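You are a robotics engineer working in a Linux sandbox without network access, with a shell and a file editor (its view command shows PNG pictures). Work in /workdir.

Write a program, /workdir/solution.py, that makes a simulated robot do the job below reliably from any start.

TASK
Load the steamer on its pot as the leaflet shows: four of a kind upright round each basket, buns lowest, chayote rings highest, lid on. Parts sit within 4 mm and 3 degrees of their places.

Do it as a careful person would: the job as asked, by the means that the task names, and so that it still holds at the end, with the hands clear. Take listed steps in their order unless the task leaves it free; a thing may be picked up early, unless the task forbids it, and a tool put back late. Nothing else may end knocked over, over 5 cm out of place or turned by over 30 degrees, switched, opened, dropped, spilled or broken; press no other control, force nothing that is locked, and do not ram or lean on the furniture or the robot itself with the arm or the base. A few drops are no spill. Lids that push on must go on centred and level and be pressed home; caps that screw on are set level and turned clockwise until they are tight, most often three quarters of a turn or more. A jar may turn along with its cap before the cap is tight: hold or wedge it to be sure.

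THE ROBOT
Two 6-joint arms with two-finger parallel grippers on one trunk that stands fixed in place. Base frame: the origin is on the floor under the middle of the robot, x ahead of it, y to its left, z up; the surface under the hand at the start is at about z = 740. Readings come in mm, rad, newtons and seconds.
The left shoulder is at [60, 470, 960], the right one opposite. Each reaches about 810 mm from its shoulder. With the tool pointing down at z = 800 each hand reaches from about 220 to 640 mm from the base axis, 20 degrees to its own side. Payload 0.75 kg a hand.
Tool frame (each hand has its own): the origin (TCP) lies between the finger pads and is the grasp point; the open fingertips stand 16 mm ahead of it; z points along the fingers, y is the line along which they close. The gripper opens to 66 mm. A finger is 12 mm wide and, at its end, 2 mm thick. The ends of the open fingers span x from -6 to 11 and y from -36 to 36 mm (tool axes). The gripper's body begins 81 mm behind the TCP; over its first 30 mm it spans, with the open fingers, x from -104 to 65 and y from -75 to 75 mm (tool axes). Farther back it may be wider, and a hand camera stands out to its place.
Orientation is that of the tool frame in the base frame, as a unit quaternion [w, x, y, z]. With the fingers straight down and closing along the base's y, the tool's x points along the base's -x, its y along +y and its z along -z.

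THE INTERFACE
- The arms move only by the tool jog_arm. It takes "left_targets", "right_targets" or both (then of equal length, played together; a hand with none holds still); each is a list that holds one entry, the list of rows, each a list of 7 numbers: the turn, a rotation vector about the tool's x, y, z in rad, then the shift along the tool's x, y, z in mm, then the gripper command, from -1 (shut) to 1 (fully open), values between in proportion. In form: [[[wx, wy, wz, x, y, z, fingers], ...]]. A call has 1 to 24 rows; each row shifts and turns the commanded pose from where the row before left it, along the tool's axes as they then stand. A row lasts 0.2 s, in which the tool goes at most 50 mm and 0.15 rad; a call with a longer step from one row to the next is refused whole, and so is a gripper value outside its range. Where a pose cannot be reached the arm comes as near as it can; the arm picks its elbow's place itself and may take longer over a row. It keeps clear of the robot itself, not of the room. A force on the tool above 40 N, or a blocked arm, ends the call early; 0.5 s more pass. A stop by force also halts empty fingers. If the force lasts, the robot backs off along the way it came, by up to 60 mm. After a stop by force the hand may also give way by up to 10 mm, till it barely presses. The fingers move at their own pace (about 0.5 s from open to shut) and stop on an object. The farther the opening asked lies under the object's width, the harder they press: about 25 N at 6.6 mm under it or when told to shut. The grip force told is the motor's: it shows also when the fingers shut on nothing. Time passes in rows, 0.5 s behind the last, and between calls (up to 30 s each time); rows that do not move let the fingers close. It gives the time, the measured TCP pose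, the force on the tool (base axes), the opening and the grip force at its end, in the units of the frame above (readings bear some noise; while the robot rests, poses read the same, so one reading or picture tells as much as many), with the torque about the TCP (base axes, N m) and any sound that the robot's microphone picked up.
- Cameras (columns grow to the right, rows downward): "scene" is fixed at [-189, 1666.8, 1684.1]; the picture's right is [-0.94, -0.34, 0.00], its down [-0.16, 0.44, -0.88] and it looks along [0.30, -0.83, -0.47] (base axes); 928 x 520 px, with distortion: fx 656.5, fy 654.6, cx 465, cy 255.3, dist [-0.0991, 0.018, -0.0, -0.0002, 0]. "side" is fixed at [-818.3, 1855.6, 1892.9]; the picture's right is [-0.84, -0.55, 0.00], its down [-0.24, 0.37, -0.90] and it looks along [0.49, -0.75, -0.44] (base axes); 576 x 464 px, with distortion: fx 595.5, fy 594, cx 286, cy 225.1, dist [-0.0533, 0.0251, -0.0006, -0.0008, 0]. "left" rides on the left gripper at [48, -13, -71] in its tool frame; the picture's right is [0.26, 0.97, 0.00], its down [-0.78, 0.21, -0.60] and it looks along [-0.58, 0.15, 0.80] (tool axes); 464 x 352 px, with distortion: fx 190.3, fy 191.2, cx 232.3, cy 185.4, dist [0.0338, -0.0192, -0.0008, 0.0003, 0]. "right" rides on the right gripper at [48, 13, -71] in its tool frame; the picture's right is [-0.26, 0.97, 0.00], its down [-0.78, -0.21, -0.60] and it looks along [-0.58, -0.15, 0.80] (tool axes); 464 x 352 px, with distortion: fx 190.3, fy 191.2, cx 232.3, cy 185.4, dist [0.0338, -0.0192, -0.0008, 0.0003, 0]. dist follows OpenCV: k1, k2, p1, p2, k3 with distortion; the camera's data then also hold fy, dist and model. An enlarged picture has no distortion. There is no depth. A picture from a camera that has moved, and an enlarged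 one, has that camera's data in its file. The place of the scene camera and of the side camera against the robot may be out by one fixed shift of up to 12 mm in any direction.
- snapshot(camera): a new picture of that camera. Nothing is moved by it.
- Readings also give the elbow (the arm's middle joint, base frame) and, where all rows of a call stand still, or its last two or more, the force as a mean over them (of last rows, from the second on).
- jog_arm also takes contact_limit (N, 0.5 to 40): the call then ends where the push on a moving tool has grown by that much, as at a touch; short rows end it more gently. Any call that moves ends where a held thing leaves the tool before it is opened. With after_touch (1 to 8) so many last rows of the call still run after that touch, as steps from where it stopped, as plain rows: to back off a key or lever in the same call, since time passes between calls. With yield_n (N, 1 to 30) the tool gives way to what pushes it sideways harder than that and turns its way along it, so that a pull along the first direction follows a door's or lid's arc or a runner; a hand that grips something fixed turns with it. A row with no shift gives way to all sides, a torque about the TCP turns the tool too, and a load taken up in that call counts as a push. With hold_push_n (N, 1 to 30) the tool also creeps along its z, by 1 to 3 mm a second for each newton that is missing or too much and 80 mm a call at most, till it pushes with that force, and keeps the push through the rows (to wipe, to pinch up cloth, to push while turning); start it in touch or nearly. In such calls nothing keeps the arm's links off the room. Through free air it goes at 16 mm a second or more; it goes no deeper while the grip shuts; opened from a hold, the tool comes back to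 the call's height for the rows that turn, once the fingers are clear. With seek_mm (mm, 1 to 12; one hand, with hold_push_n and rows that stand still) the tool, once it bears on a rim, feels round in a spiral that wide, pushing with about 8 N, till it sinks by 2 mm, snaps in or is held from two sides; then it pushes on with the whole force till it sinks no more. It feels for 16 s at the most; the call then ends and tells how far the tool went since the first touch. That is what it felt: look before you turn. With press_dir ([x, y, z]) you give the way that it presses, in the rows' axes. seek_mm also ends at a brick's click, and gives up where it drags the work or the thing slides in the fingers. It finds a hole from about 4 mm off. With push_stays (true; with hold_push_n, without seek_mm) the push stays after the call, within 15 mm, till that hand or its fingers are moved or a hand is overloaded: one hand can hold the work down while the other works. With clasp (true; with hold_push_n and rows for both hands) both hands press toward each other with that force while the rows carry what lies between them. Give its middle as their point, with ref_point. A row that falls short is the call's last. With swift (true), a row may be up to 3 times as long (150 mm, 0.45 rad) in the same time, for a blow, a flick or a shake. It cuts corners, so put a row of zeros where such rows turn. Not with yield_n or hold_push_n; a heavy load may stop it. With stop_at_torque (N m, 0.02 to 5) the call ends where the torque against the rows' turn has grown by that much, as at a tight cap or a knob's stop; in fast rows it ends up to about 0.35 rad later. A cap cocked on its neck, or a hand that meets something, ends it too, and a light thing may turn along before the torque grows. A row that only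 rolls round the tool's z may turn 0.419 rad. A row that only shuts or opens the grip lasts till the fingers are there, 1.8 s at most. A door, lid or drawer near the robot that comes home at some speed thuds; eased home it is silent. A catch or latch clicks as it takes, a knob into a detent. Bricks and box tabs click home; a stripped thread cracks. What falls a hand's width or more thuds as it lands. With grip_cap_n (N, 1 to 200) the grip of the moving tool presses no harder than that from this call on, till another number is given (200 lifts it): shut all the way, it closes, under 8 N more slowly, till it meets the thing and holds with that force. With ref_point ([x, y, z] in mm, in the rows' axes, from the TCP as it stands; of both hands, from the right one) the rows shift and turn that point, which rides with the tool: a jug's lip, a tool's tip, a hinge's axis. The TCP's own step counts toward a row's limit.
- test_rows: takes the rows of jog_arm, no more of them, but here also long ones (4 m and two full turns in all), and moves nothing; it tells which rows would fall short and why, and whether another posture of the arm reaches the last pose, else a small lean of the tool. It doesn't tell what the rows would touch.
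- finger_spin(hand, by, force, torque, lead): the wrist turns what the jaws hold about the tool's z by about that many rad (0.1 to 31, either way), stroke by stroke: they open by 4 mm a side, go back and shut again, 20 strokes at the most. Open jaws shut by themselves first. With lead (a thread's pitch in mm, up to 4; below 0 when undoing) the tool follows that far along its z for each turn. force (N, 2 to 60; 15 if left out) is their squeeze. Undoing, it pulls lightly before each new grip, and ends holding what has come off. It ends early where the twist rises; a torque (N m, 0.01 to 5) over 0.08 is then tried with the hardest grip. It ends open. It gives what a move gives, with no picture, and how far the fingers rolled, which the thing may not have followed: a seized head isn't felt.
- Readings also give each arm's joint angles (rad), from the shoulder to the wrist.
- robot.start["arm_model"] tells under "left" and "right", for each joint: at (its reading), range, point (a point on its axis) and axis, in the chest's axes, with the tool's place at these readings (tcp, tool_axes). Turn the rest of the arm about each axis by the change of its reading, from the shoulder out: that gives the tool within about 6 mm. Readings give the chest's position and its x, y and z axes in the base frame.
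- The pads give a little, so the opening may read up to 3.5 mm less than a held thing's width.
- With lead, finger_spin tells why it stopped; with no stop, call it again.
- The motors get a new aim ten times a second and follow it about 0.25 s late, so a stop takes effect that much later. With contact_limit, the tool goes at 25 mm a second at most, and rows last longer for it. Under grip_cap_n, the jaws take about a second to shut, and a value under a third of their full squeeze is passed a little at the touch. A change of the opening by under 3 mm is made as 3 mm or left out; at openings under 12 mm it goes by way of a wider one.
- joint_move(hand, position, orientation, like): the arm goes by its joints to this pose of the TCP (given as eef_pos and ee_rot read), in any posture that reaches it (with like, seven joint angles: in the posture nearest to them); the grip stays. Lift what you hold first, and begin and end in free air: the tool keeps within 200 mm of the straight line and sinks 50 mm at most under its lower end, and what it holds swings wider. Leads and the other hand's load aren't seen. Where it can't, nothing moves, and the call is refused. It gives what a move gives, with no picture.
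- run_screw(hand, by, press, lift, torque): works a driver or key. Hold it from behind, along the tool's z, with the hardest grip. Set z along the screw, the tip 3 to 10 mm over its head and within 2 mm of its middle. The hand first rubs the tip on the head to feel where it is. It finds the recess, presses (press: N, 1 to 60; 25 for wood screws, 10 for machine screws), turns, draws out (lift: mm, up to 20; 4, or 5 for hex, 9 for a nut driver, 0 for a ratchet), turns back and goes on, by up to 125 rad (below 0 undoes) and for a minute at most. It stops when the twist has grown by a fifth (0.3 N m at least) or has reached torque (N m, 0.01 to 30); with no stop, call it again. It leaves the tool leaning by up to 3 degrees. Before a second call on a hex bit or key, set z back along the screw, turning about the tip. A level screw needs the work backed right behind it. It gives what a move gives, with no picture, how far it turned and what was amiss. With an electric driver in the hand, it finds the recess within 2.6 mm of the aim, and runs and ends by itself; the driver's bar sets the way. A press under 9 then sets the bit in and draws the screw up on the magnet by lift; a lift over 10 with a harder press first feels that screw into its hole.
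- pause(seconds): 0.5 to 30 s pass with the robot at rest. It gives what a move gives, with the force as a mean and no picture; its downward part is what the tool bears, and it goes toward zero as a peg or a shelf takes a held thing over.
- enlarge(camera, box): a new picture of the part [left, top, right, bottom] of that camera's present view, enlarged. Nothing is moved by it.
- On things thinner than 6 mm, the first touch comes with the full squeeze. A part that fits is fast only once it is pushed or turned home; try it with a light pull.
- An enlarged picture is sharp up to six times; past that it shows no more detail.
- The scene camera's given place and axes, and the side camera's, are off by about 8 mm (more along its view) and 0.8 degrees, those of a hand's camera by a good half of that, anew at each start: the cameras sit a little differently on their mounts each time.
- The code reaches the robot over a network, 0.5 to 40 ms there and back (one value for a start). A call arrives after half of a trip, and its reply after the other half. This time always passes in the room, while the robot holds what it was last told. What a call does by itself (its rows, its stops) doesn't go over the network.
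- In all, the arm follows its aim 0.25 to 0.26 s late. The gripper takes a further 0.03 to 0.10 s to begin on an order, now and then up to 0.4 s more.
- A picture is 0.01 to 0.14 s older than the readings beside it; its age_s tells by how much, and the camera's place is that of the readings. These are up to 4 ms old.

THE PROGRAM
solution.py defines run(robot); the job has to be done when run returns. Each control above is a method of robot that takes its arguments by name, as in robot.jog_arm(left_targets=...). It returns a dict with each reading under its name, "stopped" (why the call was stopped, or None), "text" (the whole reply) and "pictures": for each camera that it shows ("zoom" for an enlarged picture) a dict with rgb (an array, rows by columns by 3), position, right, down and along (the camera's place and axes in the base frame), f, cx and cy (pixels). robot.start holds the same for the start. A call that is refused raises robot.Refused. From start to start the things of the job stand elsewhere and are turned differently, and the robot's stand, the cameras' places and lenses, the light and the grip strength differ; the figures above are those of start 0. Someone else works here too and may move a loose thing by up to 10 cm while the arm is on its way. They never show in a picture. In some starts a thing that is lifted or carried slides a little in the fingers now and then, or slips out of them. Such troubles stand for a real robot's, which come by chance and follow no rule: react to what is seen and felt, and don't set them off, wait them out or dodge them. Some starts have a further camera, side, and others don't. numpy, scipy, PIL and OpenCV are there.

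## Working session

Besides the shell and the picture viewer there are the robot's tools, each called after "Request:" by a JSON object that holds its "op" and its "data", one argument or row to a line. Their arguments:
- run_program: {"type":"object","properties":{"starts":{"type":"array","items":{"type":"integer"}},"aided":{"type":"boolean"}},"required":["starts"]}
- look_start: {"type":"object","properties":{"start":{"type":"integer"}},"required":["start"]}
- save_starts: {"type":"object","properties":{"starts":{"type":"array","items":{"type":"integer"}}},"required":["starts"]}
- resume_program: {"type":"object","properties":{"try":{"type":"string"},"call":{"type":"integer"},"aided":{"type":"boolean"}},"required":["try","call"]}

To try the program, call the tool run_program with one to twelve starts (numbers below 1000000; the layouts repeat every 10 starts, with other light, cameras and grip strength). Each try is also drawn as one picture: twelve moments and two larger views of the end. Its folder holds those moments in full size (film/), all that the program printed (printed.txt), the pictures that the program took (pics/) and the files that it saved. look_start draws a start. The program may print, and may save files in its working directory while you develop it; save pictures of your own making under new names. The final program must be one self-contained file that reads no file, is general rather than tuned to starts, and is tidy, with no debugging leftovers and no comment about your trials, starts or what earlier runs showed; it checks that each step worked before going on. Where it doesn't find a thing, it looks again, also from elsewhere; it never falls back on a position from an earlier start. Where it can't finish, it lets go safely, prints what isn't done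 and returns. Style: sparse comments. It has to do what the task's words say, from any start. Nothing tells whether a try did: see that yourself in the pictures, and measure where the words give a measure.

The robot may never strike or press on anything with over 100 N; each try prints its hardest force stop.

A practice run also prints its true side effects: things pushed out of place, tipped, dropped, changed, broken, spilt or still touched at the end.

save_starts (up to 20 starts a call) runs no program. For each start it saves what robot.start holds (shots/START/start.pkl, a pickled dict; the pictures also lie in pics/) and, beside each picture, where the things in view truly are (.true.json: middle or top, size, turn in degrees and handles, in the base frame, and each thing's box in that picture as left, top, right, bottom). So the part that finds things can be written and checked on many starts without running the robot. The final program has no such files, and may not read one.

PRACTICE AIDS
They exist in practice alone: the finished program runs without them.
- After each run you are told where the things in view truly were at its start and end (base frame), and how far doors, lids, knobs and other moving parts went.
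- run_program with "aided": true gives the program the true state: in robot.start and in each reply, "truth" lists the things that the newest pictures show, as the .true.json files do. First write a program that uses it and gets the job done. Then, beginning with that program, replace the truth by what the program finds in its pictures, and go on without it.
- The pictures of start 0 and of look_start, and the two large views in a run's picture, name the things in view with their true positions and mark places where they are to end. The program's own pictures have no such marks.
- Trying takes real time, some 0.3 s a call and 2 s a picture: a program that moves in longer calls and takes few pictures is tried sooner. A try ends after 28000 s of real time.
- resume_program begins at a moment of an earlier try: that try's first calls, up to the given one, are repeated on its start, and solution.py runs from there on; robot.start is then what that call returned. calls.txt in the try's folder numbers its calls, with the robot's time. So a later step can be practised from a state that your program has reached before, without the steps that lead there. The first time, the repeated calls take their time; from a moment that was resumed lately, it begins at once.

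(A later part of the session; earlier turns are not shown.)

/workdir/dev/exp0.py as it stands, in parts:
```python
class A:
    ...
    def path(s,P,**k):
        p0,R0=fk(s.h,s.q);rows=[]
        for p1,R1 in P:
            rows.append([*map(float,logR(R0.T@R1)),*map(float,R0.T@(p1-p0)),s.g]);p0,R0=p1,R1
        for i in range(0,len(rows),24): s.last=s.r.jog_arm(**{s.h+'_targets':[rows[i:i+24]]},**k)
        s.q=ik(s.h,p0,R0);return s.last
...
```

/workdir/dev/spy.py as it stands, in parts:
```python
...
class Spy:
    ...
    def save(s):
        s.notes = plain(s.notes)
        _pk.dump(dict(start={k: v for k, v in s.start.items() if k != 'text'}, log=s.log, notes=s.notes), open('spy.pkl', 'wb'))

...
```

```bash
cd /workdir; cat src/f_scene.py
```

```text
# ---------------------------------------------------------------- the table and what is on it

def posts_of(thing):
    if thing.kind == 'pot':
        return [Post(thing.at, 78)] + [Post(thing.at + side * 82 * thing.axes[:, 0] - 12 * UP, 31) for side in (-1, 1)]
    if thing.kind == 'basket':
        return [Post(thing.at + 75 * thing.tilt * UP, 76)]
    if thing.kind == 'lid':
        return [Post(thing.at + 75 * thing.tilt * UP, 76), Post(thing.at + 22 * UP, 13)]
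    return [Post(thing.at + 14 * UP, FOODS[thing.kind].width / 2 + 1 + 5 * np.sin(thing.tilt))]


def apart(a, b):
    return norm((a - b)[..., :2])


def stands_apart(piece, others):
    return all(apart(piece.at, other.at) > (28 if other.kind in FOODS else 85) for other in others)


def spread_out(joints, count):
    """Indices of postures that differ widely, in an order with short steps."""
    joints = joints * [2, 2, 1.5, 1.5, 1.5, 0.6]
    chosen = [norm(joints - joints.mean(0)).argmin()]
    while len(chosen) < count:
        chosen.append(norm(joints[:, None] - joints[chosen]).min(1).argmax())
    tour = [chosen.pop(0)]
    while chosen:
        tour.append(chosen.pop(norm(joints[chosen] - joints[tour[-1]]).argmin()))
    return tour


def surroundings(thing):
    return thing.at + 42 * np.vstack([np.eye(3), -np.eye(3)]) if thing.kind in FOODS else circle(thing.at, 97)


class Scene:
    """Keeps track of the things, and finds them with the hand cameras."""

    def __init__(self, robot):
        self.robot = robot
        self.arms = self.left, self.right = Arm(robot, 'left'), Arm(robot, 'right')
        self.left.mate, self.right.mate = self.right, self.left
        self.stack, self.loose, self.served, self.phantoms = [], [], [], []
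        self.leaflet = Post(at_height(WORK_AREA + BEHIND_POT, 1000), 150)
        self.unexplored = [Post(at_height(WORK_AREA, TABLE + 85), 900)]
        self.front, self.ground, self.room = 0.0, np.zeros((0, 3)), np.zeros(0)
        self.setbacks, self.chance = 0, np.random.default_rng(0)
        self.watched_from, self.shifts, self.skews = [], [], [0.0]
        self.unsure, self.handed_on, self.fallen = False, None, set()

    def posts(self, *but):
        things = [thing for thing in self.stack + self.loose if thing not in but]
        return [self.leaflet] + self.unexplored + [post for thing in things for post in posts_of(thing)]

    def kinds_left(self):
        """The kinds of food that are not yet covered by a basket."""
        return list(FOODS)[min(max(len(self.stack) - 2, 0), 2):]

    def vary(self, ratings):
        """Blurs the ratings after a setback, so that the next attempt goes another way."""
        return ratings + 0.4 * min(self.setbacks, 4) * self.chance.random(np.shape(ratings))

    def nearer_arm(self, point):
        return min(self.arms, key=lambda arm: apart(arm.shoulder, point))

    def park(self, arm):
        p = arm.shoulder + [300, -20 * np.sign(arm.shoulder[1]), 70]
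        if norm(arm.pose()[0] - p) > 30:
            arm.travel(p, tool_axes(0.0), self.posts())

    def move(self, arm, p, R, speed=1.0, gap=110):
        """Takes an arm to a pose, after getting the other one out of the way."""
        way = np.linspace(arm.q, arm.model.joints(p, R), 9)[3 if gap > 50 else -1:]
        if not arm.mate.held and arm.gap_to_mate(*arm.model.pose(way)).min() < gap:
            self.park(arm.mate)
        arm.travel(p, R, self.posts(), speed)

    def aim_at(self, arm, target, distance, elevation=1.4, away_from=(), clear_of=None):
        """Brings the camera to about that distance and elevation, on another side than the places away_from."""
        distances = distance * np.array([1, 1.15, 1.35, 1.6, 2])
        p, R, eye = arm.viewpoints(target, distances, degrees(-40, 60, 5), self.posts())
        if not len(p):
            raise Trouble(f'the {arm.side} camera cannot be brought to look at {target.round()}')
        ways = unit(eye - target)
        sight = target + (eye - target)[:, None] * np.linspace(0.25, 1, 8)[:, None]
        cost = (0.25 * arm.effort(p, R) + 3 * np.log(norm(eye - target) / distance)
                + 3 * np.abs(np.arcsin(ways[:, 2]) - elevation) + 25 * (0.53 - ways[:, 2]).clip(0)
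                + 3 * (clearance(sight, self.posts()) < 12))
        backdrop = target[0] - ways[:, 0] / ways[:, 2].clip(0.2) * 35
        cost = self.vary(cost) + 3 * ramp(self.front - backdrop, -25, 15)
        for place in away_from:
            cost += 4 * np.clip(ways @ unit(place - target) - 0.6, 0, 1)
        if clear_of is not None:
            cost += 10 * ramp(-gap_between(arm.body(p, R), clear_of), -75, -45)
            cost += 10 * hidden_share(circle(target, 72, 12), eye, clear_of)
        arm.preset_fingers(66)
        self.move(arm, p[cost.argmin()], R[cost.argmin()])

    def tour(self, arm, target, distances, count):
        """Views of a target in widely differing postures."""
        p, R, _ = arm.viewpoints(target, distances, degrees(-30, 30, 10), self.posts())
        for i in spread_out(arm.model.joints(p, R), count) if len(p) else []:
            self.move(arm, p[i], R[i])
            yield arm.look()

    def note(self, thing):
        """Enters a loose thing, or moves the one known near there."""
        known = [other for other in self.loose
                 if other.kind == thing.kind and apart(other.at, thing.at) < (28 if thing.kind in FOODS else 110)]
        if known:
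            known[0].at, known[0].axes = thing.at, thing.axes
        else:
            self.loose.append(thing)
        return known[0] if known else thing

    def in_the_open(self, view, point):
        """Whether the view shows the table round a point, steeply and past the stack."""
        sight = point + (view.at - point) * np.linspace(0.05, 1, 20)[:, None]
        return (view.steepness(point) > 0.62 and norm(view.at - point) < 480
                and clearance(sight, [self.leaflet, Post(self.stack[-1].at, 78)], 0) > 12)

    def notice_food(self, view, centre, half, but=None):
        """Enters the food that a view shows round a place, and strikes out what it should show but does not."""
        centre = at_height(centre, MAT + 12)
        due = [piece for piece in self.pieces() if piece is not but and apart(piece.at, centre) < half
               and self.in_the_open(view, piece.at) and view.sees(circle(piece.at, 30, 8)).all()]
        seen = [but] if but else []
        for guess in itertools.chain(spot_food(view, self.kinds_left(), centre, half, self.front), due):
            doubts = sum(apart(guess.at, place) < 25 for place in self.phantoms)
            if doubts < 2 and self.in_the_open(view, guess.at) and stands_apart(guess, seen):
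                piece = food_in([view], guess, 14, least=0.45 if guess in due else 0.58)
                if piece and stands_apart(piece, seen + self.ware()):
                    seen.append(self.note(Thing(piece.kind, piece.at, np.eye(3))))
        self.loose[:] = [thing for thing in self.loose if thing in seen or thing not in due]

    def notice_ware(self, view, centre, half):
        """Enters baskets and lid; a kind that has fallen may also lean on something or lie on the stack."""
        top = self.stack[-1]
        for kind in PITCH:
            found = [thing for thing in level_in(view, kind, at_height(centre, MAT + HEIGHT[kind]), half)
                     if apart(thing.at, top.at) > 130]
            if kind in self.fallen:
                others = [top.at] + [other.at for other in self.ware() if other.tilt < 0.1 and other.kind != kind]
                leaning = leaning_in(view, kind, centre, half, others)
                self.log('leaning', leaning)
                if leaning and leaning.tilt > 0.1:
                    found.append(leaning)
                if norm(view.at - top.at) < 380:
                    found += level_in(view, kind, top.at + (PITCH[kind] + 6) * UP, 100)
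            for thing in found:
                self.note(thing)

    def ware(self):
        return [thing for thing in self.stack + self.loose if thing.kind not in FOODS]

    def pieces(self):
        return [thing for thing in self.loose if thing.kind in FOODS]

    def lookouts(self, kind):
        """Places to look at, in the order in which things of this kind are likely there."""
        x, y, _ = self.leaflet.top - BEHIND_POT
        near = [(-110, 190), (110, 200), (110, 430), (-110, 430)]
        side = -1 if kind in FOODS else 1
        further = [(-190, side * dy) for dy in (0, 230, 460)] + [(170, 0), (0, side * 600)]
        places = [(dx, side * dy) for dx, dy in near] + further + [(dx, -side * dy) for dx, dy in near]
        return [np.array([x + dx, y + dy, MAT]) for dx, dy in places]

    def look_round(self, place, elevation=1.35):
        arm = self.nearer_arm(place)
        self.aim_at(arm, place, 280, elevation)
        view = arm.look()
        self.notice_ware(view, place, 280)
        self.notice_food(view, place, 280)

    def search(self, kind):
        """The loose thing of this kind nearest to the robot's middle; looks over the table if none is known."""
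        for elevation, place in itertools.product((1.35, 1.0), self.lookouts(kind)):
            known = [thing for thing in self.loose if thing.kind == kind]
            leaning = [thing for thing in known if kind not in FOODS and thing.tilt > 0.1]
            if known:
                return min(leaning or known, key=lambda thing: apart(thing.at, self.stack[0].at - [200, 0, 0]))
            self.look_round(place, elevation)
        self.phantoms, self.unsure, self.setbacks = [], True, self.setbacks + 3
        raise Trouble(f'no {kind} was found')

    def follow_stack(self, seen):
        """Moves the stack along with its top, which was seen here."""
        origin, spin = self.stack[-1].at, wrap(seen.yaw - self.stack[-1].yaw, np.pi)
        R = about(2, spin * (abs(spin) > 0.025 or seen.kind == 'pot'))
        for thing in self.stack + self.served:
            thing.at, thing.axes = seen.at + R @ (thing.at - origin), R @ thing.axes

    def track_stack(self, view, least=22):
        """Corrects the stack's place by a view of its rim; tells whether it is still about there."""
        top = self.stack[-1]
        seen = ware_in(view, [Thing(top.kind, top.at, about(2, top.yaw))], (6, 6, 2, 0.003, 0.003), least)
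        if not seen or norm(seen.at - top.at) > 7:
            return False
        self.follow_stack(Thing(top.kind, seen.at, top.axes))
        return True

    def find_stack(self):
        """Measures the stack anew, wherever it has been moved to."""
        top = self.stack[-1]
        arm = self.left if top.kind == 'pot' else self.nearer_arm(top.at + [0, 40, 0])
        eyes, seen = [], None
        unexplored, self.unexplored = self.unexplored, self.unexplored + [Post(top.at, 185)]
        try:
            for shift in (0, 0, 90, -90):
                self.aim_at(arm, top.at + [0, shift, 0], 240, 1.4, eyes)
                view = arm.look()
                eyes.append(view.at)
                rims = find_rims(view, POT_BAND if top.kind == 'pot' else BASKET_BAND, top.at, 190, 0)
                if rims:
                    seen = Thing(top.kind, min(rims, key=lambda rim: apart(rim.centre, top.at)).centre, top.axes)
                    self.follow_stack(seen)
                    break
        finally:
            self.unexplored = unexplored
        if not seen:
            raise Trouble('the steamer was not found')
        self.aim_at(arm, top.at, 210, 1.5)
        view = arm.look_closely(circle(top.at, 125))
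        seen = ware_in(view, [seen]) or seen
        if top.kind == 'pot':
            further = self.tour(arm, seen.at, (185, 230, 290), 8)
            steep = [view] + [other for other in further if other.steepness(seen.at) > 0.65]
            seen.axes = about(2, handle_yaw(steep, seen.at))
        self.follow_stack(seen)


# ---------------------------------------------------------------- first look round

class Survey(Scene):
    """Calibrates both arms on the pot and the baskets, and maps the table."""

    def calibrate_on_pot(self, arm, views, guess):
        """Looks at the pot in many postures; gives its marks, of which the last shows where it stands."""
        marks, covariance = [], np.eye(len(ArmModel.SPREAD))

        def take_in(view):
            unsure = min(2 * uncertainty(arm.model, covariance, view.q), 0.08)
            view.place(2 + 30 * unsure)
            for sighting in find_rims(view, POT_BAND, guess, 300, unsure):
                if view.steepness(sighting.centre) > 0.5:
                    enter_sighting(marks, 'pot', sighting, (100, 100, 0.01), 12 + 900 * unsure)
            return adjust(arm.model, marks) if any(mark.sightings for mark in marks) else covariance

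        covariance = take_in(views[0])
        for shift in (0, 130, -130):
            if not marks:
                self.aim_at(arm, guess + [0, shift, 0], 280)
                views.append(arm.look())
                covariance = take_in(views[-1])
        if not marks:
            raise Trouble('the pot was not found')
        if not self.stack:
            self.leaflet = Post(at_height(marks[-1].at + BEHIND_POT, 1000), 150)
        for view in self.tour(arm, marks[-1].at, (185, 230, 290), 8):
            views.append(view)
            covariance = take_in(view)
        for mark in marks:
            mark.sightings = []
        for view in views:
            covariance = take_in(view)
        marks = [mark for mark in marks if len(mark.sightings) > 1]
        if not marks:
            raise Trouble('the pot was not seen well enough')
        return sorted(marks, key=lambda mark: views.index(mark.sightings[-1].view))

    def calibrate_on_baskets(self, arm, views, marks, further):
        """Takes in the baskets that the views so far and the further ones show, and then the fingertips."""
        middle = at_height(self.leaflet.top - BEHIND_POT + [0, 330, 0], MAT + HEIGHT['basket'])
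        adjust(arm.model, marks)
        for view in itertools.chain(views[:], further):
            if view not in views:
                views.append(view)
            view.place()
            for basket, sighting in baskets_in(view, middle, 330):
                if basket.tilt < 0.045:
                    enter_sighting(marks, 'basket', sighting, (100, 100, 4), 20)
            adjust(arm.model, marks)
        views[0].place()
        adjust(arm.model, marks, finger_edges(views))
        for view in views:
            view.place()

    def views_of(self, arm, places, distance, elevation):
        for place in places:
            self.aim_at(arm, place, distance, elevation)
            yield arm.look()

    def map_table(self, views):
        """Notes the food, and the points of bare table and of the food's mat with the flat room round each."""
        centre, votes, counts = at_height(self.stack[0].at, TABLE), 0, 0
        for view in views:
            for thing in self.ware():
                view.hide(thing.hull())
            points, pixels, seen = view.plan_view(centre, 300, 4.0)
            votes, counts = votes + seen * sample(view.wood().astype(np.float32), pixels), counts + seen
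        bare = (votes > 0.5 * counts) | (apart(points, centre) < 82)
        bare = cv2.morphologyEx(np.uint8(bare), cv2.MORPH_CLOSE, np.uint8(disc(0, 16, 4) > 0))
        room = 4 * cv2.distanceTransform(np.pad(bare, 1), cv2.DIST_L2, 5)[1:-1, 1:-1]
        self.front = points[room > 12][:, 0].min() - 14
        for view in views[-4:]:
            self.notice_food(view, centre - [0, 320, 0], 340)
        mat, pieces = 0 * bare, [(thing.at - points[0, 0])[1::-1] / 4 for thing in self.pieces()]
        if pieces:
            cv2.fillConvexPoly(mat, cv2.convexHull(np.int32(pieces)), 1)
        room += 4 * cv2.distanceTransform(1 - bare, cv2.DIST_L2, 5) * mat
        points[bare == 0, 2] = MAT
        self.ground, self.room = points[room > 0], room[room > 0]

    def survey(self):
        self.stack, self.loose = [], []
        self.park(self.right)
        lefts = [self.left.view_of(self.robot.start['pictures']['left'])]
        marks = self.calibrate_on_pot(self.left, lefts, WORK_AREA)
        pot = marks[-1]
        middle = at_height(pot.at + [0, 330, 0], MAT + HEIGHT['basket'])
        self.calibrate_on_baskets(self.left, lefts, marks, self.tour(self.left, middle, (250, 300, 350), 6))
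        steep = [sighting.view for sighting in pot.sightings if sighting.view.steepness(pot.at) > 0.7]
        self.stack = [Thing('pot', pot.at, about(2, handle_yaw(steep, pot.at)))]
        for view in lefts[-6:]:
            self.notice_ware(view, middle, 330)
        self.park(self.left)

        rights = [self.right.view_of(self.robot.start['pictures']['right'])]
        shared = [Mark('basket', mark.at, (0.5, 0.5, 0.5))
                  for mark in marks if mark.kind == 'basket' and len(mark.sightings) > 2]
        marks = self.calibrate_on_pot(self.right, rights, pot.at)
        unmoved = [mark for mark in marks if norm(mark.at - pot.at) < 30]
        for mark in unmoved:
            mark.at, mark.loose = pot.at, (0.3, 0.3, 0.01)
        nearest = sorted((mark.at for mark in shared), key=lambda at: apart(at, self.right.shoulder))[:1]
        further = itertools.chain(self.views_of(self.right, nearest, 260, 0.9),
                                  self.views_of(self.right, self.lookouts('bun')[:4], 300, 1.35))
        self.calibrate_on_baskets(self.right, rights, marks + shared, further)
        self.map_table(lefts + rights)
        self.unexplored = [Post(at_height(WORK_AREA, MAT), 900)]
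        self.log('cal', self.left.model.errors, self.right.model.errors)
        self.log('world', self.stack, self.loose, (self.ground, self.room))
        if marks[-1] not in unmoved:
            self.find_stack()
```

```bash
cd /workdir; cut -c1-170 runs/027_start203/calls.txt | tail -n 130; ls runs/027_start203/pics | tail -n 60
```

```text
507 898.9 s jog_arm
508 899.0 s snapshot
509 902.6 s jog_arm
510 902.6 s enlarge
511 906.2 s jog_arm
512 910.0 s jog_arm
513 913.2 s jog_arm
514 913.2 s snapshot
515 916.3 s jog_arm
516 916.3 s enlarge
517 920.1 s jog_arm
518 923.5 s jog_arm
519 923.5 s enlarge
520 923.6 s snapshot
521 926.9 s jog_arm
522 926.9 s enlarge
523 927.0 s snapshot
524 927.9 s joint_move
525 930.7 s jog_arm
526 930.7 s enlarge
527 930.8 s snapshot
528 932.9 s jog_arm
529 932.9 s enlarge
530 933.0 s snapshot
531 936.5 s jog_arm
532 936.5 s enlarge
533 936.6 s snapshot
534 938.5 s jog_arm
535 938.5 s enlarge
536 938.6 s snapshot
537 943.8 s jog_arm
538 943.8 s enlarge
539 943.9 s snapshot
540 947.5 s jog_arm
541 950.8 s jog_arm
542 950.8 s enlarge
543 954.0 s jog_arm
544 957.4 s jog_arm
545 957.4 s enlarge
546 957.5 s snapshot
547 959.5 s jog_arm
548 959.5 s enlarge
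549 959.6 s snapshot
550 962.9 s jog_arm
551 962.9 s enlarge
552 963.0 s snapshot
553 965.4 s jog_arm
554 965.5 s enlarge
555 965.5 s snapshot
556 967.9 s jog_arm
557 967.9 s enlarge
558 968.0 s snapshot
559 968.8 s joint_move
560 971.8 s jog_arm
561 971.8 s enlarge
562 971.9 s snapshot
563 975.8 s jog_arm
564 975.8 s enlarge
565 975.9 s snapshot
566 978.8 s jog_arm
567 982.2 s jog_arm
568 982.2 s enlarge
569 982.3 s snapshot
570 985.1 s jog_arm
571 985.1 s enlarge
572 985.2 s snapshot
573 988.1 s jog_arm
574 988.1 s enlarge
575 988.2 s snapshot
576 990.3 s jog_arm
577 990.3 s enlarge
578 990.4 s snapshot
579 994.6 s jog_arm
580 994.6 s snapshot
581 997.6 s jog_arm
582 997.6 s snapshot
583 1000.2 s jog_arm
584 1000.2 s snapshot
585 1003.5 s jog_arm
586 1003.5 s snapshot
587 1007.5 s jog_arm
588 1007.5 s snapshot
589 1010.5 s jog_arm
590 1010.5 s snapshot
591 1012.6 s jog_arm
592 1012.6 s snapshot
593 1013.5 s joint_move
594 1016.5 s jog_arm
595 1016.5 s snapshot
596 1020.1 s jog_arm
597 1020.1 s snapshot
598 1023.7 s jog_arm
599 1023.7 s snapshot
600 1026.8 s jog_arm
601 1026.8 s snapshot
602 1029.6 s jog_arm
603 1029.6 s snapshot
604 1033.5 s jog_arm
605 1037.1 s jog_arm
606 1037.1 s snapshot
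607 1038.2 s joint_move
608 1041.2 s jog_arm
609 1041.2 s snapshot
610 1044.6 s jog_arm
611 1047.8 s jog_arm
612 1047.8 s enlarge
613 1050.6 s jog_arm
614 1053.9 s jog_arm
615 1057.3 s jog_arm
616 1057.3 s enlarge
617 1057.4 s snapshot
618 1060.3 s jog_arm
619 1060.3 s enlarge
620 1060.4 s snapshot
621 1063.3 s jog_arm
622 1063.4 s enlarge
623 1063.5 s snapshot
624 1065.5 s jog_arm
625 1065.5 s enlarge
626 1065.6 s snapshot
627 1069.1 s jog_arm
628 1069.1 s enlarge
629 1069.2 s snapshot
630 1071.9 s jog_arm
631 1071.9 s enlarge
632 1072.0 s snapshot
633 1075.1 s jog_arm
634 1075.1 s enlarge
635 1075.2 s snapshot
636 1078.2 s jog_arm
631_right.json
631_right.png
633_right.json
633_right.png
635_right.json
635_right.png
637_right.json
637_right.png
639_right.json
639_right.png
641_left.json
641_left.png
643_right.json
643_right.png
645_right.json
645_right.png
648_left.json
648_left.png
650_right.json
650_right.png
652_left.json
652_left.png
654_left.json
654_left.png
656_left.json
656_left.png
659_left.json
659_left.png
663_right.json
663_right.png
666_zoom.json
666_zoom.png
670_zoom.json
670_zoom.png
671_right.json
671_right.png
673_zoom.json
673_zoom.png
674_right.json
674_right.png
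676_zoom.json
676_zoom.png
677_right.json
677_right.png
679_zoom.json
679_zoom.png
680_right.json
680_right.png
682_zoom.json
682_zoom.png
683_right.json
683_right.png
685_zoom.json
685_zoom.png
686_right.json
686_right.png
688_zoom.json
688_zoom.png
689_right.json
689_right.png
```

```bash
cd /workdir; cat src/h_food.py
```

```text
# ---------------------------------------------------------------- serving the food

LEANS, ASLANT = degrees(-45, 60, 5), 0.22
HAND_AXES = tool_axes(*np.meshgrid(degrees(0, 355, 5), LEANS, indexing='ij'))
DROPS = np.array([0.8, 3.0, 6.0, 10.0])


def opening_for(piece):
    return FOODS[piece.kind].width + (7.5 if piece.tilt < ASLANT else 15)


def pads_on(piece, depth=0.0):
    """Where the middle of the finger pads is to be."""
    grip, axis = FOODS[piece.kind].grip - depth, piece.axes[:, 2]
    return piece.at + min(grip, grip * max(axis[2], 0)) * axis + 2 * (piece.tilt > ASLANT) * UP


@dataclass
class Options:
    """Poses of a hand and their ratings; on a grid, the hand's lean runs along the last axis of these."""
    rating: np.ndarray
    p: np.ndarray
    R: np.ndarray

    def __getitem__(self, which):
        return Options(self.rating[which], self.p[which], np.broadcast_to(self.R, self.p.shape + (3,))[which])

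    def best_by_lean(self):
        leans = np.arange(len(LEANS))
        return self[np.unravel_index(self.rating.reshape(-1, len(leans)).argmax(0), self.rating.shape[:-1]) + (leans,)]


@dataclass
class Turn:
    """A way to take a piece and put it down; slant is the angle that is left to the axis aimed at."""
    rating: float
    slant: float = np.pi
    arm: Arm = None
    taking: Options = None
    setting: Options = None


class Server(Stacker):
    """Either hand serves; food that it cannot reach is handed on by way of the table."""

    def slots(self, kind, share=0.5):
        """The four places in the top basket, round a middle that lies between the pot's and the basket's."""
        pot, top = self.stack[0], self.stack[-1]
        middle = at_height(pot.at + share * (top.at - pot.at), top.at[2] - BASKET_DEPTH + FOODS[kind].foot)
        return middle + SLOT_RADIUS * heading(pot.yaw + degrees(45, 315, 90))

    def misfit(self, piece, kind):
        off = max(norm(self.slots(kind, share) - piece.at).min() for share in (0, 1))
        return off + 100 * (piece.kind != kind or piece.tilt > ASLANT)

    def basket_posts(self, pieces, but):
        top = self.stack[-1].at
        wall = Post(top, *BASKET_BAND, top[2] - BASKET_DEPTH)
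        return [wall] + [posts_of(piece)[0] for piece in pieces if piece is not but]

    def ways_to_take(self, arm, piece, depth=0.0):
        p, axis, penalty = pads_on(piece, depth) - HAND_AXES @ PAD, piece.axes[:, 2], 0
        ground = piece.at[2] - FOODS[piece.kind].extent(-axis[2:])[0]
        if piece in self.served:
            aside, up = (part[:, None, None, None] for part in grid((0, -3.5, 3.5), (0, 3)))
            p = p + aside * np.cross(HAND_AXES[..., 1], UP) + up * UP
            posts, penalty = self.basket_posts(self.served, piece), 0.4 * (np.abs(aside) + up)[..., 0]
        else:
            posts = self.posts(piece)
        skew = np.abs(np.sin(2 * np.arcsin((HAND_AXES[..., 1] @ axis).clip(-1, 1))))
        rating = ease(arm, p, np.broadcast_to(HAND_AXES, p.shape + (3,)), opening_for(piece), posts, [], 50, ground)
        return Options(self.vary(rating - (4 if piece.kind == 'bun' else 9) * skew - penalty), p, HAND_AXES)

    def ways_to_set(self, arm, piece, posts, depth=0.0):
        """For each lean, the best pose that lets go of a piece a little over where it is to stand."""
        p = pads_on(piece, depth) + DROPS[:, None, None, None] * UP - HAND_AXES @ PAD
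        ground = piece.at[2] - FOODS[piece.kind].foot
        rating = ease(arm, p, np.broadcast_to(HAND_AXES, p.shape + (3,)), opening_for(piece), posts, [], 50, ground)
        return Options(rating - 0.8 * (DROPS - DROPS[0])[:, None, None], p, HAND_AXES).best_by_lean()

    def ways_to_slot(self, arm, piece, index, depth=0.0):
        standing = Thing(piece.kind, self.slots(piece.kind)[index], np.eye(3))
        return self.ways_to_set(arm, standing, self.basket_posts(self.served, piece), depth)

    def slot_ratings(self, kind):
        """How well each arm can fill each slot when the other three are full."""
        pieces = [Thing(kind, slot, np.eye(3)) for slot in self.slots(kind)]
        return np.array([[self.ways_to_set(arm, piece, self.basket_posts(pieces, piece)).rating.max()
                          for piece in pieces] for arm in self.arms])

    @contextlib.contextmanager
    def without(self, piece):
        """Plans as if a piece had been lifted."""
        loose, self.loose = self.loose, [thing for thing in self.loose if thing is not piece]
        try:
            yield
        finally:
            self.loose = loose

    def free_spots(self, piece):
        """Other places to put a piece down, beginning with those that are roomy and near to both hands."""
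        points = self.ground
        cost = np.max([apart(points, arm.shoulder) for arm in self.arms], 0)
        cost += 6 * (55 - self.room).clip(0) + 4 * (160 - apart(points, self.stack[0].at)).clip(0)
        for thing in self.loose + self.stack[:1]:
            if thing is not piece:
                gap = apart(points, thing.at) - 60 * (thing.kind not in FOODS)
                cost += np.where(gap < 52, np.inf, 12 * (75 - gap).clip(0))
        cost[(points[:, 0] < 225) | (self.room < 24) | (apart(points, piece.at) < 36 * (piece.tilt < ASLANT))] = np.inf
        while cost.min(initial=np.inf) < 1300:
            spot = points[cost.argmin()]
            cost[apart(points, spot) < 36] = np.inf
            yield spot

    def spare_spots(self, piece, index):
        """Free places, first those to which a piece is easily brought, and from there to the slot of that index."""
        fetch = np.array([[self.ways_to_take(arm, piece).rating.max()] for arm in self.arms])
        onward = fetch
        if index is not None:
            onward = np.array([self.ways_to_slot(arm, piece, index).rating for arm in self.arms])
        enough, worse = min(fetch.max(), onward.max(), 3.5) - 1.5, []
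        for spot in itertools.islice(self.free_spots(piece), 70):
            standing = Thing(piece.kind, spot + FOODS[piece.kind].foot * UP, np.eye(3))
            with self.without(piece):
                there = [self.ways_to_take(arm, standing).best_by_lean().rating for arm in self.arms]
            rating = min(np.minimum(there, fetch).max(), np.minimum(there, onward).max())
            if rating > enough:
                yield spot
            else:
                worse.append((rating, spot))
        yield from best_first(worse)

    def examine_food(self, piece):
        """Measures a loose piece from the side, and from another side too if it lies askew."""
        arm, eyes, views = self.nearer_arm(piece.at + [0, 50, 0]), [], []
        for _ in range(3):
            self.aim_at(arm, piece.at, 160, 0.9, eyes)
            view = arm.look_closely(surroundings(piece))
            eyes.append(view.at)
            seen = food_in(views + [view], piece, 18, np.diag([0.02, 0.02, 0.15]), 10)
            self.log('examine', arm.side, piece, seen)
            if not seen:
                views.clear()
                self.seek(piece, lambda: self.notice_food(arm.look(), piece.at, 160))
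                continue
            piece.at, piece.axes, kind = seen.at, seen.axes, kind_of(view, seen)
            if kind != piece.kind and kind in self.kinds_left():
                piece.kind = kind
                raise Trouble(f'a {kind} was taken for something else')
            if piece.tilt < 0.15 or views:
                piece.axes = piece.axes if piece.tilt > ASLANT else np.eye(3)
                return self.notice_food(arm.look(), piece.at, 120, piece)
            views.append(view)
        if not views:
            self.phantoms.append(piece.at)
            self.lose(piece, 'is not where it was')

    def look_past(self, arm):
        """A view past the held piece, whose place between the fingers is measured on the way."""
        piece, R, view = arm.holding(), arm.pose()[1], arm.look()
        seen = food_in([view], piece, 8, R.T * [[0.05], [3.0], [1.5]], 300, 0.45, 0.3)
        self.log('hand', piece, seen, None if not seen else (seen.at - piece.at) @ R)
        if seen and norm(seen.at - piece.at) < 10:
            piece.at = seen.at
            arm.hold(piece)
        view.hide(piece.hull())
        return view

    def best_turn(self, piece, axis, settings, depth=0.0):
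        """The way that brings a piece nearest to an axis, given each arm's ways to put it down."""
        best, topples = Turn(-np.inf), FOODS[piece.kind].topples
        for arm, setting in zip(self.arms, settings):
            taking = self.ways_to_take(arm, piece, depth)
            taking, setting = taking[taking.rating > -4 - 4 * self.setbacks], setting[setting.rating > -6]
            if taking.rating.size and setting.rating.size:
                slant = np.arccos((piece.axes[:, 2] @ taking.R @ (axis @ setting.R).T).clip(-1, 1))
                rating = joint_rating(taking.rating[:, None], setting.rating)
                rating -= 12 * slant + 25 * ramp(slant, topples - 0.3, topples + 0.05)
                i, j = np.unravel_index(rating.argmax(), rating.shape)
                if rating[i, j] > best.rating:
                    best = Turn(rating[i, j], slant[i, j], arm, taking[i], setting[j])
        return best

    def plan_aside(self, piece, spot):
        """Stands a piece up if one move can, and else lays it down pointing the way from which one move can."""
        food = FOODS[piece.kind]
        standing = Thing(piece.kind, spot + food.foot * UP, np.eye(3))
        for depth in (food.deeper, 0.0) if piece.tilt < ASLANT else (0.0,):
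            upright = [self.ways_to_set(arm, standing, self.posts(piece), depth) for arm in self.arms]
            direct = self.best_turn(piece, UP, upright, depth)
            if direct.rating > 2:
                break
        if direct.rating > -5 or piece.tilt < food.topples:
            return direct
        with self.without(piece):
            at = spot + food.extent(-np.cos([food.lies]))[0] * UP
            lying = [Thing(piece.kind, at, about(2, yaw) @ about(1, food.lies)) for yaw in degrees(0, 330, 30)]
            ratings = [self.best_turn(goal, UP, upright).rating for goal in lying]
            goal = lying[np.argmax(ratings)]
            settings = [self.ways_to_take(arm, goal) for arm in self.arms]
        detour = self.best_turn(piece, goal.axes[:, 2], settings)
        detour.rating = min(max(ratings), detour.rating + 15) - 10
        return max(direct, detour, key=lambda plan: plan.rating)

    def set_aside(self, piece, index=None):
        """Puts a piece down between the hands, as nearly upright as it can be turned."""
        food, opening, plans = FOODS[piece.kind], opening_for(piece), []
        for spot in itertools.islice(self.spare_spots(piece, index), 10):
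            plans.append((self.plan_aside(piece, spot), spot))
            if plans[-1][0].rating > -5:
                break
        if not plans:
            raise Trouble('there is no room to put food down')
        plan, spot = max(plans, key=lambda pair: pair[0].rating)
        if not plan.arm:
            raise Trouble(f'no grip was found for a {piece.kind}')
        arm, R = plan.arm, plan.setting.R
        self.log('aside', arm.side, piece, spot, plan.rating, np.degrees([np.arcsin(-plan.taking.R[2, 0]), np.arcsin(-R[2, 0]), plan.slant]))
        self.take(arm, piece, plan.taking.p, plan.taking.R, opening, 50)
        arm.rise(60)
        self.move(arm, plan.setting.p + 50 * UP, R, 0.65)
        self.notice_food(self.look_past(arm), spot, 70)
        if any(apart(thing.at, spot) < 48 for thing in self.loose):
            raise Trouble('the place for putting food down is taken')
        p = spot + (food.extent(-piece.axes[2:, 2])[0] + DROPS[0]) * UP - R @ arm.grip.point
        arm.lower(at_height(p, max(p[2], plan.setting.p[2] - 1)), R, arm.grip.point, 3, 1.5, 2)
        self.leave(arm, opening, 50, self.loose)
        piece.at, piece.axes = at_height(piece.at, spot[2] + food.foot), np.eye(3)
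        self.handed_on = piece

    def set_in_slot(self, arm, index, p, R, depth):
        """Lowers the held piece to its slot, correcting the pose p, R by sight, and measures it there."""
        piece = arm.held
        lift = (p + R @ PAD - self.slots(piece.kind)[index])[2] - FOODS[piece.kind].grip + depth
        self.move(arm, p + 50 * UP, R, 0.65)
        if not self.track_stack(self.look_past(arm), 11):
            self.unsure = True
            raise Trouble('the steamer is not where it was')
        slot = self.slots(piece.kind)[index]
        miss = arm.lower(slot + lift * UP - R @ arm.grip.point, R, arm.grip.point, 0.8, 1.5, 1.0)
        self.log('slot', arm.side, index, miss, arm.holding().at - slot)
        if norm(miss) > 5:
            raise Trouble(f'a {piece.kind} did not get down into the basket')
        self.leave(arm, opening_for(piece), 50, self.served)
        piece.at, piece.axes = at_height(piece.at, slot[2]), np.eye(3)
        view = arm.look()
        self.track_stack(view, 16)
        seen = self.measure_served(view, piece)
        self.unsure = not seen or seen.tilt > ASLANT
        if not self.unsure:
            piece.at, piece.axes = seen.at, seen.axes
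        self.log('left', piece, self.unsure, piece.at - self.slots(piece.kind)[index])

    def measure_served(self, view, piece):
        """A piece as it is seen in the top basket, or None."""
        level = self.stack[-1].at[2] - BASKET_DEPTH + FOODS[piece.kind].foot
        near, sure = Thing(piece.kind, at_height(piece.at, level), np.eye(3)), 60
        if piece in self.served and piece.tilt < ASLANT:
            sure = (90 if piece.kind == 'bun' else 250) * (1 + 1.5 * burnt_out(view, near))
        return food_in([view], near, 12, np.diag([0.02, 0.02, 2.0]), sure, 0.55, 0.75)

    def check_basket(self):
        """Notes what lies in the top basket; a piece that has fallen or gone calls for a second look."""
        top, standing = self.stack[-1], sum(piece.tilt < ASLANT for piece in self.served)
        arm = self.nearer_arm(top.at)
        self.aim_at(arm, top.at - 20 * UP, 200 + 50 * (self.setbacks % 2), 1.45)
        view = arm.look_closely(circle(top.at, 90))
        if not self.track_stack(view):
            self.find_stack()
            raise Trouble('the steamer has been moved')
        found = []
        for piece in self.served + spot_food(view, self.kinds_left(), top.at - 25 * UP, 100):
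            if apart(piece.at, top.at) > 62 or any(apart(piece.at, other.at) < 24 for other in found):
                continue
            seen = self.measure_served(view, piece)
            if seen and all(apart(seen.at, other.at) > 24 for other in found):
                if piece not in self.served and kind_of(view, seen) in self.kinds_left():
                    seen.kind = kind_of(view, seen)
                found.append(seen)
        self.log('check', [self.misfit(piece, piece.kind) for piece in found], *found)
        if sum(piece.tilt < ASLANT for piece in found) < standing and not self.setbacks:
            raise Trouble('not all the food was seen upright in the basket')
        self.served[:], self.unsure = found, False

    def serve(self, kind, piece):
        """Takes a piece to a slot if one hand can do that well, and else to the table between the hands."""
        slots, ratings = self.slots(kind), self.slot_ratings(kind)
        others = [other for other in self.served if other is not piece]
        free = [i for i in range(4) if all(apart(other.at, slots[i]) > 33 for other in others)]
        if piece.kind != kind or not free:
            return self.set_aside(piece)
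        index = min(free, key=lambda i: ratings[:, i].max() - 100 * (apart(piece.at, slots[i]) < 15))
        direct, plans = piece in self.served or piece is self.handed_on, []
        if piece.tilt > ASLANT or self.setbacks > (3 if direct else 1):
            return self.set_aside(piece, index)
        for (arm, able), depth in itertools.product(zip(self.arms, ratings[:, index]), (0.0, FOODS[kind].deeper)):
            if direct or able > ratings[:, index].max() - 1:
                taking = self.ways_to_take(arm, piece, depth).best_by_lean()
                setting = self.ways_to_slot(arm, piece, index, depth)
                rating = joint_rating(taking.rating, setting.rating)
                i = rating.argmax()
                if min(taking.rating[i], setting.rating[i]) > (3 if depth else -5 if direct else min(able - 1.5, 2)):
                    plans.append((rating[i] + depth, arm, taking[i], setting[i], depth))
        if not plans:
            return self.set_aside(piece, index)
        _, arm, taking, setting, depth = max(plans, key=lambda plan: plan[0])
        self.log('direct', arm.side, piece, index, [piece in self.served, np.arcsin(-setting.R[2, 0]), depth])
        self.take(arm, piece, taking.p, taking.R, opening_for(piece), 50)
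        arm.rise(60)
        self.set_in_slot(arm, index, setting.p, setting.R, depth)
```

```bash
cd /workdir; cat src/c_b_food.py
```

```text
# ---------------------------------------------------------------- food

@dataclass
class Food:
    """Measures of one kind; profile holds (radius, height) pairs, and heights count from its middle.

    The pads hold it at the height grip, or lower by deeper where there is room. Its outline is uneven by rough.
    It falls over from the tilt topples and then rests at the tilt lies; dot is the height of the garnish.
    """
    profile: np.ndarray
    width: float
    grip: float
    deeper: float
    rough: float
    topples: float
    lies: float
    dot: float = 0.0

    @property
    def foot(self):
        return -self.profile[0, 1]

    def extent(self, rise):
        """How far the body reaches along directions with this part along its axis."""
        radii, heights = self.profile.T
        return (np.sqrt(1 - rise.clip(-1, 1)[..., None] ** 2) * radii + rise[..., None] * heights).max(-1)


FOODS = {
    'bun': Food(np.array([[9, -14.8], [14.3, -12.4], [16.8, -8.9], [17.3, -4], [16.7, 1], [14.5, 5.9], [4.5, 14.8]]),
                width=34.0, grip=-2.0, deeper=2.5, rough=1.6, topples=0.95, lies=2.3),
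    'dumpling': Food(np.array([[11, -16], [14.2, -13], [15.8, 11], [4, 16]]),
                     width=30.0, grip=4.5, deeper=4.0, rough=2.3, topples=0.55, lies=1.57, dot=15.3),
    'chayote': Food(np.array([[15.3, -13.1], [16.9, -10.9], [17.1, 9.4], [2.5, 13.3]]),
                    width=33.0, grip=6.0, deeper=5.0, rough=1.9, topples=0.6, lies=1.57, dot=13.5),
}


def colour_maps(view, kind, pixels):
    """A map that is high on this kind of food, and one that is high on the filling."""
    red, yellow, rgb = sample(view.redness, pixels), sample(view.yellowness, pixels), sample(view.rgb, pixels)
    if kind == 'bun':
        return 1.6 * np.log(rgb[..., 2] + 10) - ramp(np.abs(red) + yellow, 0.15, 0.45), 0 * red
    filling = ramp(red - yellow, 0.08, 0.18) * ramp(red, 0.08, 0.16)
    if kind == 'chayote':
        return ramp(-red, -0.04, 0.05) * ramp(yellow, 0.08, 0.2), filling
    return ramp(yellow - 1.8 * red, 0.12, 0.36) * ramp(red, -0.06, 0.0), filling


def spot_food(view, kinds, centre, half, front=0.0):
    """Rough places of the food in a level square, on a table that begins at x = front."""
    points, pixels, seen = view.plan_view(centre, half, 2.0)
    whole = cv2.filter2D(seen.astype(np.float32), -1, disc(0, 20, 2)) > 0.97
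    whole &= points[..., 0] > front - 10
    seen &= view.on_plane(pixels, TABLE)[..., 0] > front + 4
    ring = np.round(circle(np.zeros(3), 16, 12)[:, :2]).astype(int)
    found = []
    for kind in kinds:
        body, filling = colour_maps(view, kind, pixels)
        inside = cv2.filter2D(body, -1, disc(0, 12 if kind == 'bun' else 18, 2))
        smooth = np.where(seen, blur(body, 1.5), np.median(body[seen]) if seen.any() else 0)
        around = np.sort([np.roll(smooth, shift, (0, 1)) for shift in ring], 0)[-4]
        score = (inside - around) * whole
        if kind == 'bun':
            colour = cv2.filter2D(sample(np.abs(view.redness) + np.abs(view.yellowness), pixels), -1, disc(0, 10, 2))
            score *= 0.45 * (colour < 0.24)
        else:
            score += 0.6 * np.minimum(cv2.filter2D(filling, -1, disc(0, 18, 2)), score.clip(0))
        found += [(score[i, j], Thing(kind, points[i, j], np.eye(3))) for i, j in peaks(score, 0.25, 13)]
    found = best_first(found)
    return [thing for k, thing in enumerate(found) if all(norm(thing.at - other.at) > 24 for other in found[:k])]


@dataclass
class Outline:
    """What one view shows of a piece of food: rays to its edge, filling and dot, and the axis of its pleats."""
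    view: View
    middle: np.ndarray
    rays: np.ndarray
    tried: int
    filling: np.ndarray = None
    dot: np.ndarray = None
    pleats: np.ndarray = None


def all_directions(count):
    k = np.arange(count)
    z = 1 - 2 * k / (count - 1)
    return heading(2.39996 * k) * np.sqrt(1 - z * z)[:, None] + z[:, None] * UP


def pleat_axis(shade, flat, usable):
    """The axis, in the picture's frame, of which the creases on a bun are meridians."""
    down, right = np.gradient(blur(shade, 1.3))
    (yy, xy), (_, xx) = np.gradient(down), np.gradient(right)
    bend = xx - yy + 2j * xy
    depth = (xx + yy + np.abs(bend)) / 2
    crease = (depth > 0.25) & (norm(flat) < 13.5) & usable
    weights, across = np.minimum(depth, np.abs(bend)).clip(0, 1.5)[crease], heading(np.angle(bend[crease]) / 2)
    normals = np.c_[flat[crease], np.sqrt(15 ** 2 - norm(flat[crease]) ** 2)] / 15
    across = unit(across - (across * normals).sum(1, keepdims=True) * normals)
    axes = all_directions(800)
    rise = axes @ normals.T
    agreement = np.exp(-(axes @ across.T) ** 2 / (1.03 - rise ** 2) / 0.06) - 0.17
    score = (agreement * weights * ramp(rise, -0.1, 0.5)).sum(1)
    return axes[score.argmax()] if score.max() > 100 else None


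def brightest(view):
    return max(np.percentile(view.rgb[..., 1], 99.7), 215)


def outline(view, kind, near, reach):
    step, half = 0.4, 28.0 + reach
    frame, grain = tipped(unit(view.at - near)), (near - view.at) @ view.axes[:, 2] / view.focal[0]
    offsets = np.arange(-half, half + step / 2, step)
    flat = np.stack(np.meshgrid(offsets, offsets), -1)
    pixels = view.project(near + flat @ frame[:, :2].T)
    free, rgb = sample(view.free, pixels), sample(view.rgb, pixels)
    body, filling = colour_maps(view, kind, pixels)
    if kind != 'bun':
        seam = step * round(1 + 5 * np.clip(grain, 0, 2))
        body = np.maximum(body, cv2.dilate(filling, np.uint8(disc(0, seam, step) > 0)))
        body = cv2.morphologyEx(body, cv2.MORPH_CLOSE, np.uint8(disc(0, 3.2, step) > 0))
    inside = cv2.filter2D(np.where(free > 0.99, body, body.mean()), -1, disc(0, 17, step))
    slopes = np.dstack(np.gradient(blur(body, 1.5))[::-1]) * (blur(free, 2) > 0.98)[..., None]
    slopes /= norm(slopes)[..., None] + 0.03
    band = disc(14.5, 20, step)
    outward = unit(np.dstack(np.mgrid[:len(band), :len(band)][::-1]) - (len(band) - 1) / 2 + 1e-6)
    edge = -sum(cv2.filter2D(slopes[..., k].astype(np.float32), -1, band * outward[..., k]) for k in (0, 1))
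    score = 0.3 * inside + 3 * edge - 2e-4 * norm(flat) ** 2
    middle = flat.reshape(-1, 2)[np.where(norm(flat) <= reach, score, -np.inf).argmax()]
    if kind != 'bun':
        white = brightest(view)
        glare = ramp(rgb[..., 1] / white, 0.86, 0.95) * ramp(rgb[..., 1] - rgb[..., 0], -14, -4)
        body = np.max([body, glare, ramp(rgb.min(-1) / white, 0.78, 0.9)], 0)

    def ray(spot):
        return unit(near + spot @ frame[:, :2].T - view.at)

    radii, ways = np.arange(8.0, 27.0, step / 2), heading(degrees(0, 354, 6))[:, :2]
    spokes = middle + ways[:, None] * radii[:, None]
    falls = -gaussian_filter1d(sample(blur(body, 0.8), (spokes + half) / step), 2, axis=1, order=1) * 5
    best = (falls.clip(0, 0.5) * (1 + 0.04 * radii) + 0.2 * falls).argmax(1)
    rows, open_view = np.arange(len(best)), sample(free, (spokes + half) / step) > 0.99
    in_sight = open_view[:, radii < 19].all(1)
    good = in_sight & open_view[rows, np.minimum(best + 4, len(radii) - 1)] & (falls[rows, best] > 0.15)
    bleed = (0.4 if kind == 'bun' else 0.8) * grain
    found = Outline(view, ray(middle), ray((spokes[rows, best] - bleed * ways)[good]), in_sight.sum())
    filling = filling * (norm(flat - middle) < 21) * (free > 0.99)
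    area = filling.sum() * step ** 2
    if kind == 'bun':
        axis = pleat_axis(rgb[..., 2], flat - middle, free > 0.99)
        found.pleats = None if axis is None else frame @ axis
    elif area > 25:
        centre = np.tensordot(filling, flat) / filling.sum()
        found.filling = ray(centre)
        warmth = np.log((rgb[..., 0] + 10) / (rgb[..., 2] + 10))
        shifts = circle(np.zeros(3), 11, 8)[:, :2].round().astype(int)
        ring = np.sort([np.roll(blur(warmth, 1.5), shift, (0, 1)) for shift in shifts], 0)
        score = (blur(warmth, 3) - ring[-2]) * (norm(flat - centre) < 7)
        peak = flat.reshape(-1, 2)[score.argmax()]
        if area > 130 and score.max() > 0.08 and norm(peak - centre) < 6.3:
            weights = (score - score.max() / 2).clip(0) * (norm(flat - peak) < 4)
            found.dot = ray(np.tensordot(weights, flat) / weights.sum())
    return found


def fit_food(outlines, near, firm, sure):
    """The pose that best explains the outlines, and the share of their edge that it fits.

    The rows of firm weigh the shift from the piece near, and sure the turn away from its axis (None keeps the axis).
    """
    kind, axis = near.kind, near.axes[:, 2]
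    food, fans, eyes, spots = FOODS[kind], [], [], []
    for seen in outlines:
        outward = unit(seen.rays * (seen.rays @ seen.middle)[:, None] - seen.middle)
        swing = degrees(-48, 48, 8)[:, None]
        fans.append(outward[:, None] * np.cos(swing) + np.cross(seen.rays, outward)[:, None] * np.sin(swing))
        eyes.append(np.tile(seen.view.at, (len(seen.rays), 1)))
        for ray, height, weight in ((seen.filling, food.dot - 4.5, 0.7), (seen.dot, food.dot, 3.0)):
            if ray is not None:
                spots += [(normal, normal @ seen.view.at, height, weight) for normal in tipped(ray)[:, :2].T]
    fans = np.concatenate(fans)
    if len(fans) < 12:
        return None, 0.0
    levels = (fans * np.concatenate(eyes)[:, None]).sum(-1)
    fixed = [(row / norm(row), row @ near.at / norm(row), 0, norm(row)) for row in firm]
    normals, offsets, heights, weights = (np.array(column) for column in zip(*spots, *fixed))
    soft = np.arange(len(weights)) < len(spots)
    axes, centre = np.vstack([axis, all_directions(160)]) if sure else axis[None], near.at
    for spread in (0.15, 0.05, 0.017, 0.0) if sure else (0.0,):
        reaches = levels - food.extent(np.einsum('ai,rki->ark', axes, fans))
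        goals = offsets - heights * (axes @ normals.T)
        centres = np.tile(centre, (len(axes), 1))
        for scale in (4, 2, 1, 1):
            gaps = reaches - np.einsum('ai,rki->ark', centres, fans)
            rows = np.concatenate([fans[np.arange(len(fans)), gaps.argmax(-1)], np.tile(normals, (len(axes), 1, 1))], 1)
            misses = np.c_[gaps.max(-1), goals - centres @ normals.T]
            scales = np.r_[np.full(len(fans), scale), np.where(soft, 3 * scale / weights, 1e3)]
            trust = np.r_[np.ones(len(fans)), weights ** 2] / (1 + (misses / scales) ** 2)
            weighted = np.swapaxes(rows * trust[..., None], 1, 2)
            centres = centres + np.linalg.solve(weighted @ rows, weighted @ misses[..., None])[..., 0]
        costs = (np.r_[np.ones(len(fans)), weights ** 2] * scales ** 2 * np.log1p((misses / scales) ** 2)).sum(1)
        costs += (sure or 0) * np.minimum(1 - axes @ axis, 0.1)
        for seen in outlines:
            facing = -axes @ seen.middle
            if seen.pleats is not None:
                costs += 200 * np.minimum(1 - axes @ seen.pleats, 0.3)
            elif seen.filling is not None:
                costs += 40 * ramp(-facing, 0.2, 0.5)
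            else:
                costs += (15 if kind == 'bun' else 40) * ramp(facing, 0.1, 0.5)
        best = costs.argmin()
        centre, top = centres[best], axes[best]
        axes = unit(top + spread * np.stack(grid(*[np.arange(-2, 3)] * 2), -1) @ tipped(top)[:, :2].T)
    share = (np.abs(misses[best, :len(fans)]) < food.rough).sum() / sum(seen.tried for seen in outlines)
    return Thing(kind, centre, tipped(top)), share


def food_in(views, near, reach, firm=np.diag([0.02, 0.02, 0.8]), sure=30, least=0.62, slack=0.15):
    """A piece of food, measured within reach of where it is thought to be; a turn under slack is put down to noise."""
    outlines = [outline(view, near.kind, near.at, reach) for view in views]
    piece, share = fit_food(outlines, near, firm, sure)
    if share > least:
        return fit_food(outlines, near, firm, None)[0] if piece.axes[:, 2] @ near.axes[:, 2] > np.cos(slack) else piece


def colours_of(view, piece, radius):
    """The colours in a disc round a piece's middle."""
    flat = square(radius, 1.0).reshape(-1, 2)
    pixels = view.project(piece.at + flat[norm(flat) < radius] @ tipped(unit(view.at - piece.at))[:, :2].T)
    return sample(blur(view.rgb, 0.7), pixels)[sample(view.free, pixels) > 0.99]


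def burnt_out(view, piece):
    """Whether overexposure hides the pleats or the filling."""
    green = colours_of(view, piece, 13)[:, 1]
    return (green > 0.96 * brightest(view)).sum() > (0.85 if piece.kind == 'bun' else 0.45) * len(green)


def kind_of(view, piece):
    """What a measured piece is, by its colour; overexposure is taken for white."""
    red, yellow = -np.diff(np.log(np.minimum(colours_of(view, piece, 16), 255 * view.model.white.min()) + 4)).T
    if ((red < -0.075) & (yellow > 0.3)).mean() > 0.015:
        return 'chayote'
    vivid = (red > np.maximum(yellow + 0.05, 0.06)) | (yellow - 1.8 * red > 0.17)
    return 'dumpling' if vivid.mean() + (red + yellow > 0.3).mean() > 0.32 else 'bun'
```

```bash
cd /workdir; cat > /tmp/sheet.py <<'EOF'
import sys, glob, os, numpy as np
from PIL import Image, ImageDraw
d, lo, hi, out = sys.argv[1], int(sys.argv[2]), int(sys.argv[3]), sys.argv[4]
flt = sys.argv[5] if len(sys.argv) > 5 else ''
fs = [f for f in sorted(glob.glob(d + '/pics/*.png')) if lo <= int(os.path.basename(f).split('_')[0]) <= hi and flt in os.path.basename(f)]
W, H, C = 232, 176, 7
im = Image.new('RGB', (W * C, H * ((len(fs) + C - 1) // C)))
for i, f in enumerate(fs):
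    t = Image.open(f).convert('RGB').resize((W, H))
    ImageDraw.Draw(t).text((3, 3), os.path.basename(f)[:-4], fill=(255, 0, 255))
    im.paste(t, (W * (i % C), H * (i // C)))
im.save(out); print(len(fs))
EOF
python3 /tmp/sheet.py runs/027_start203 510 612 v/s203a.png
```

```text
39
```

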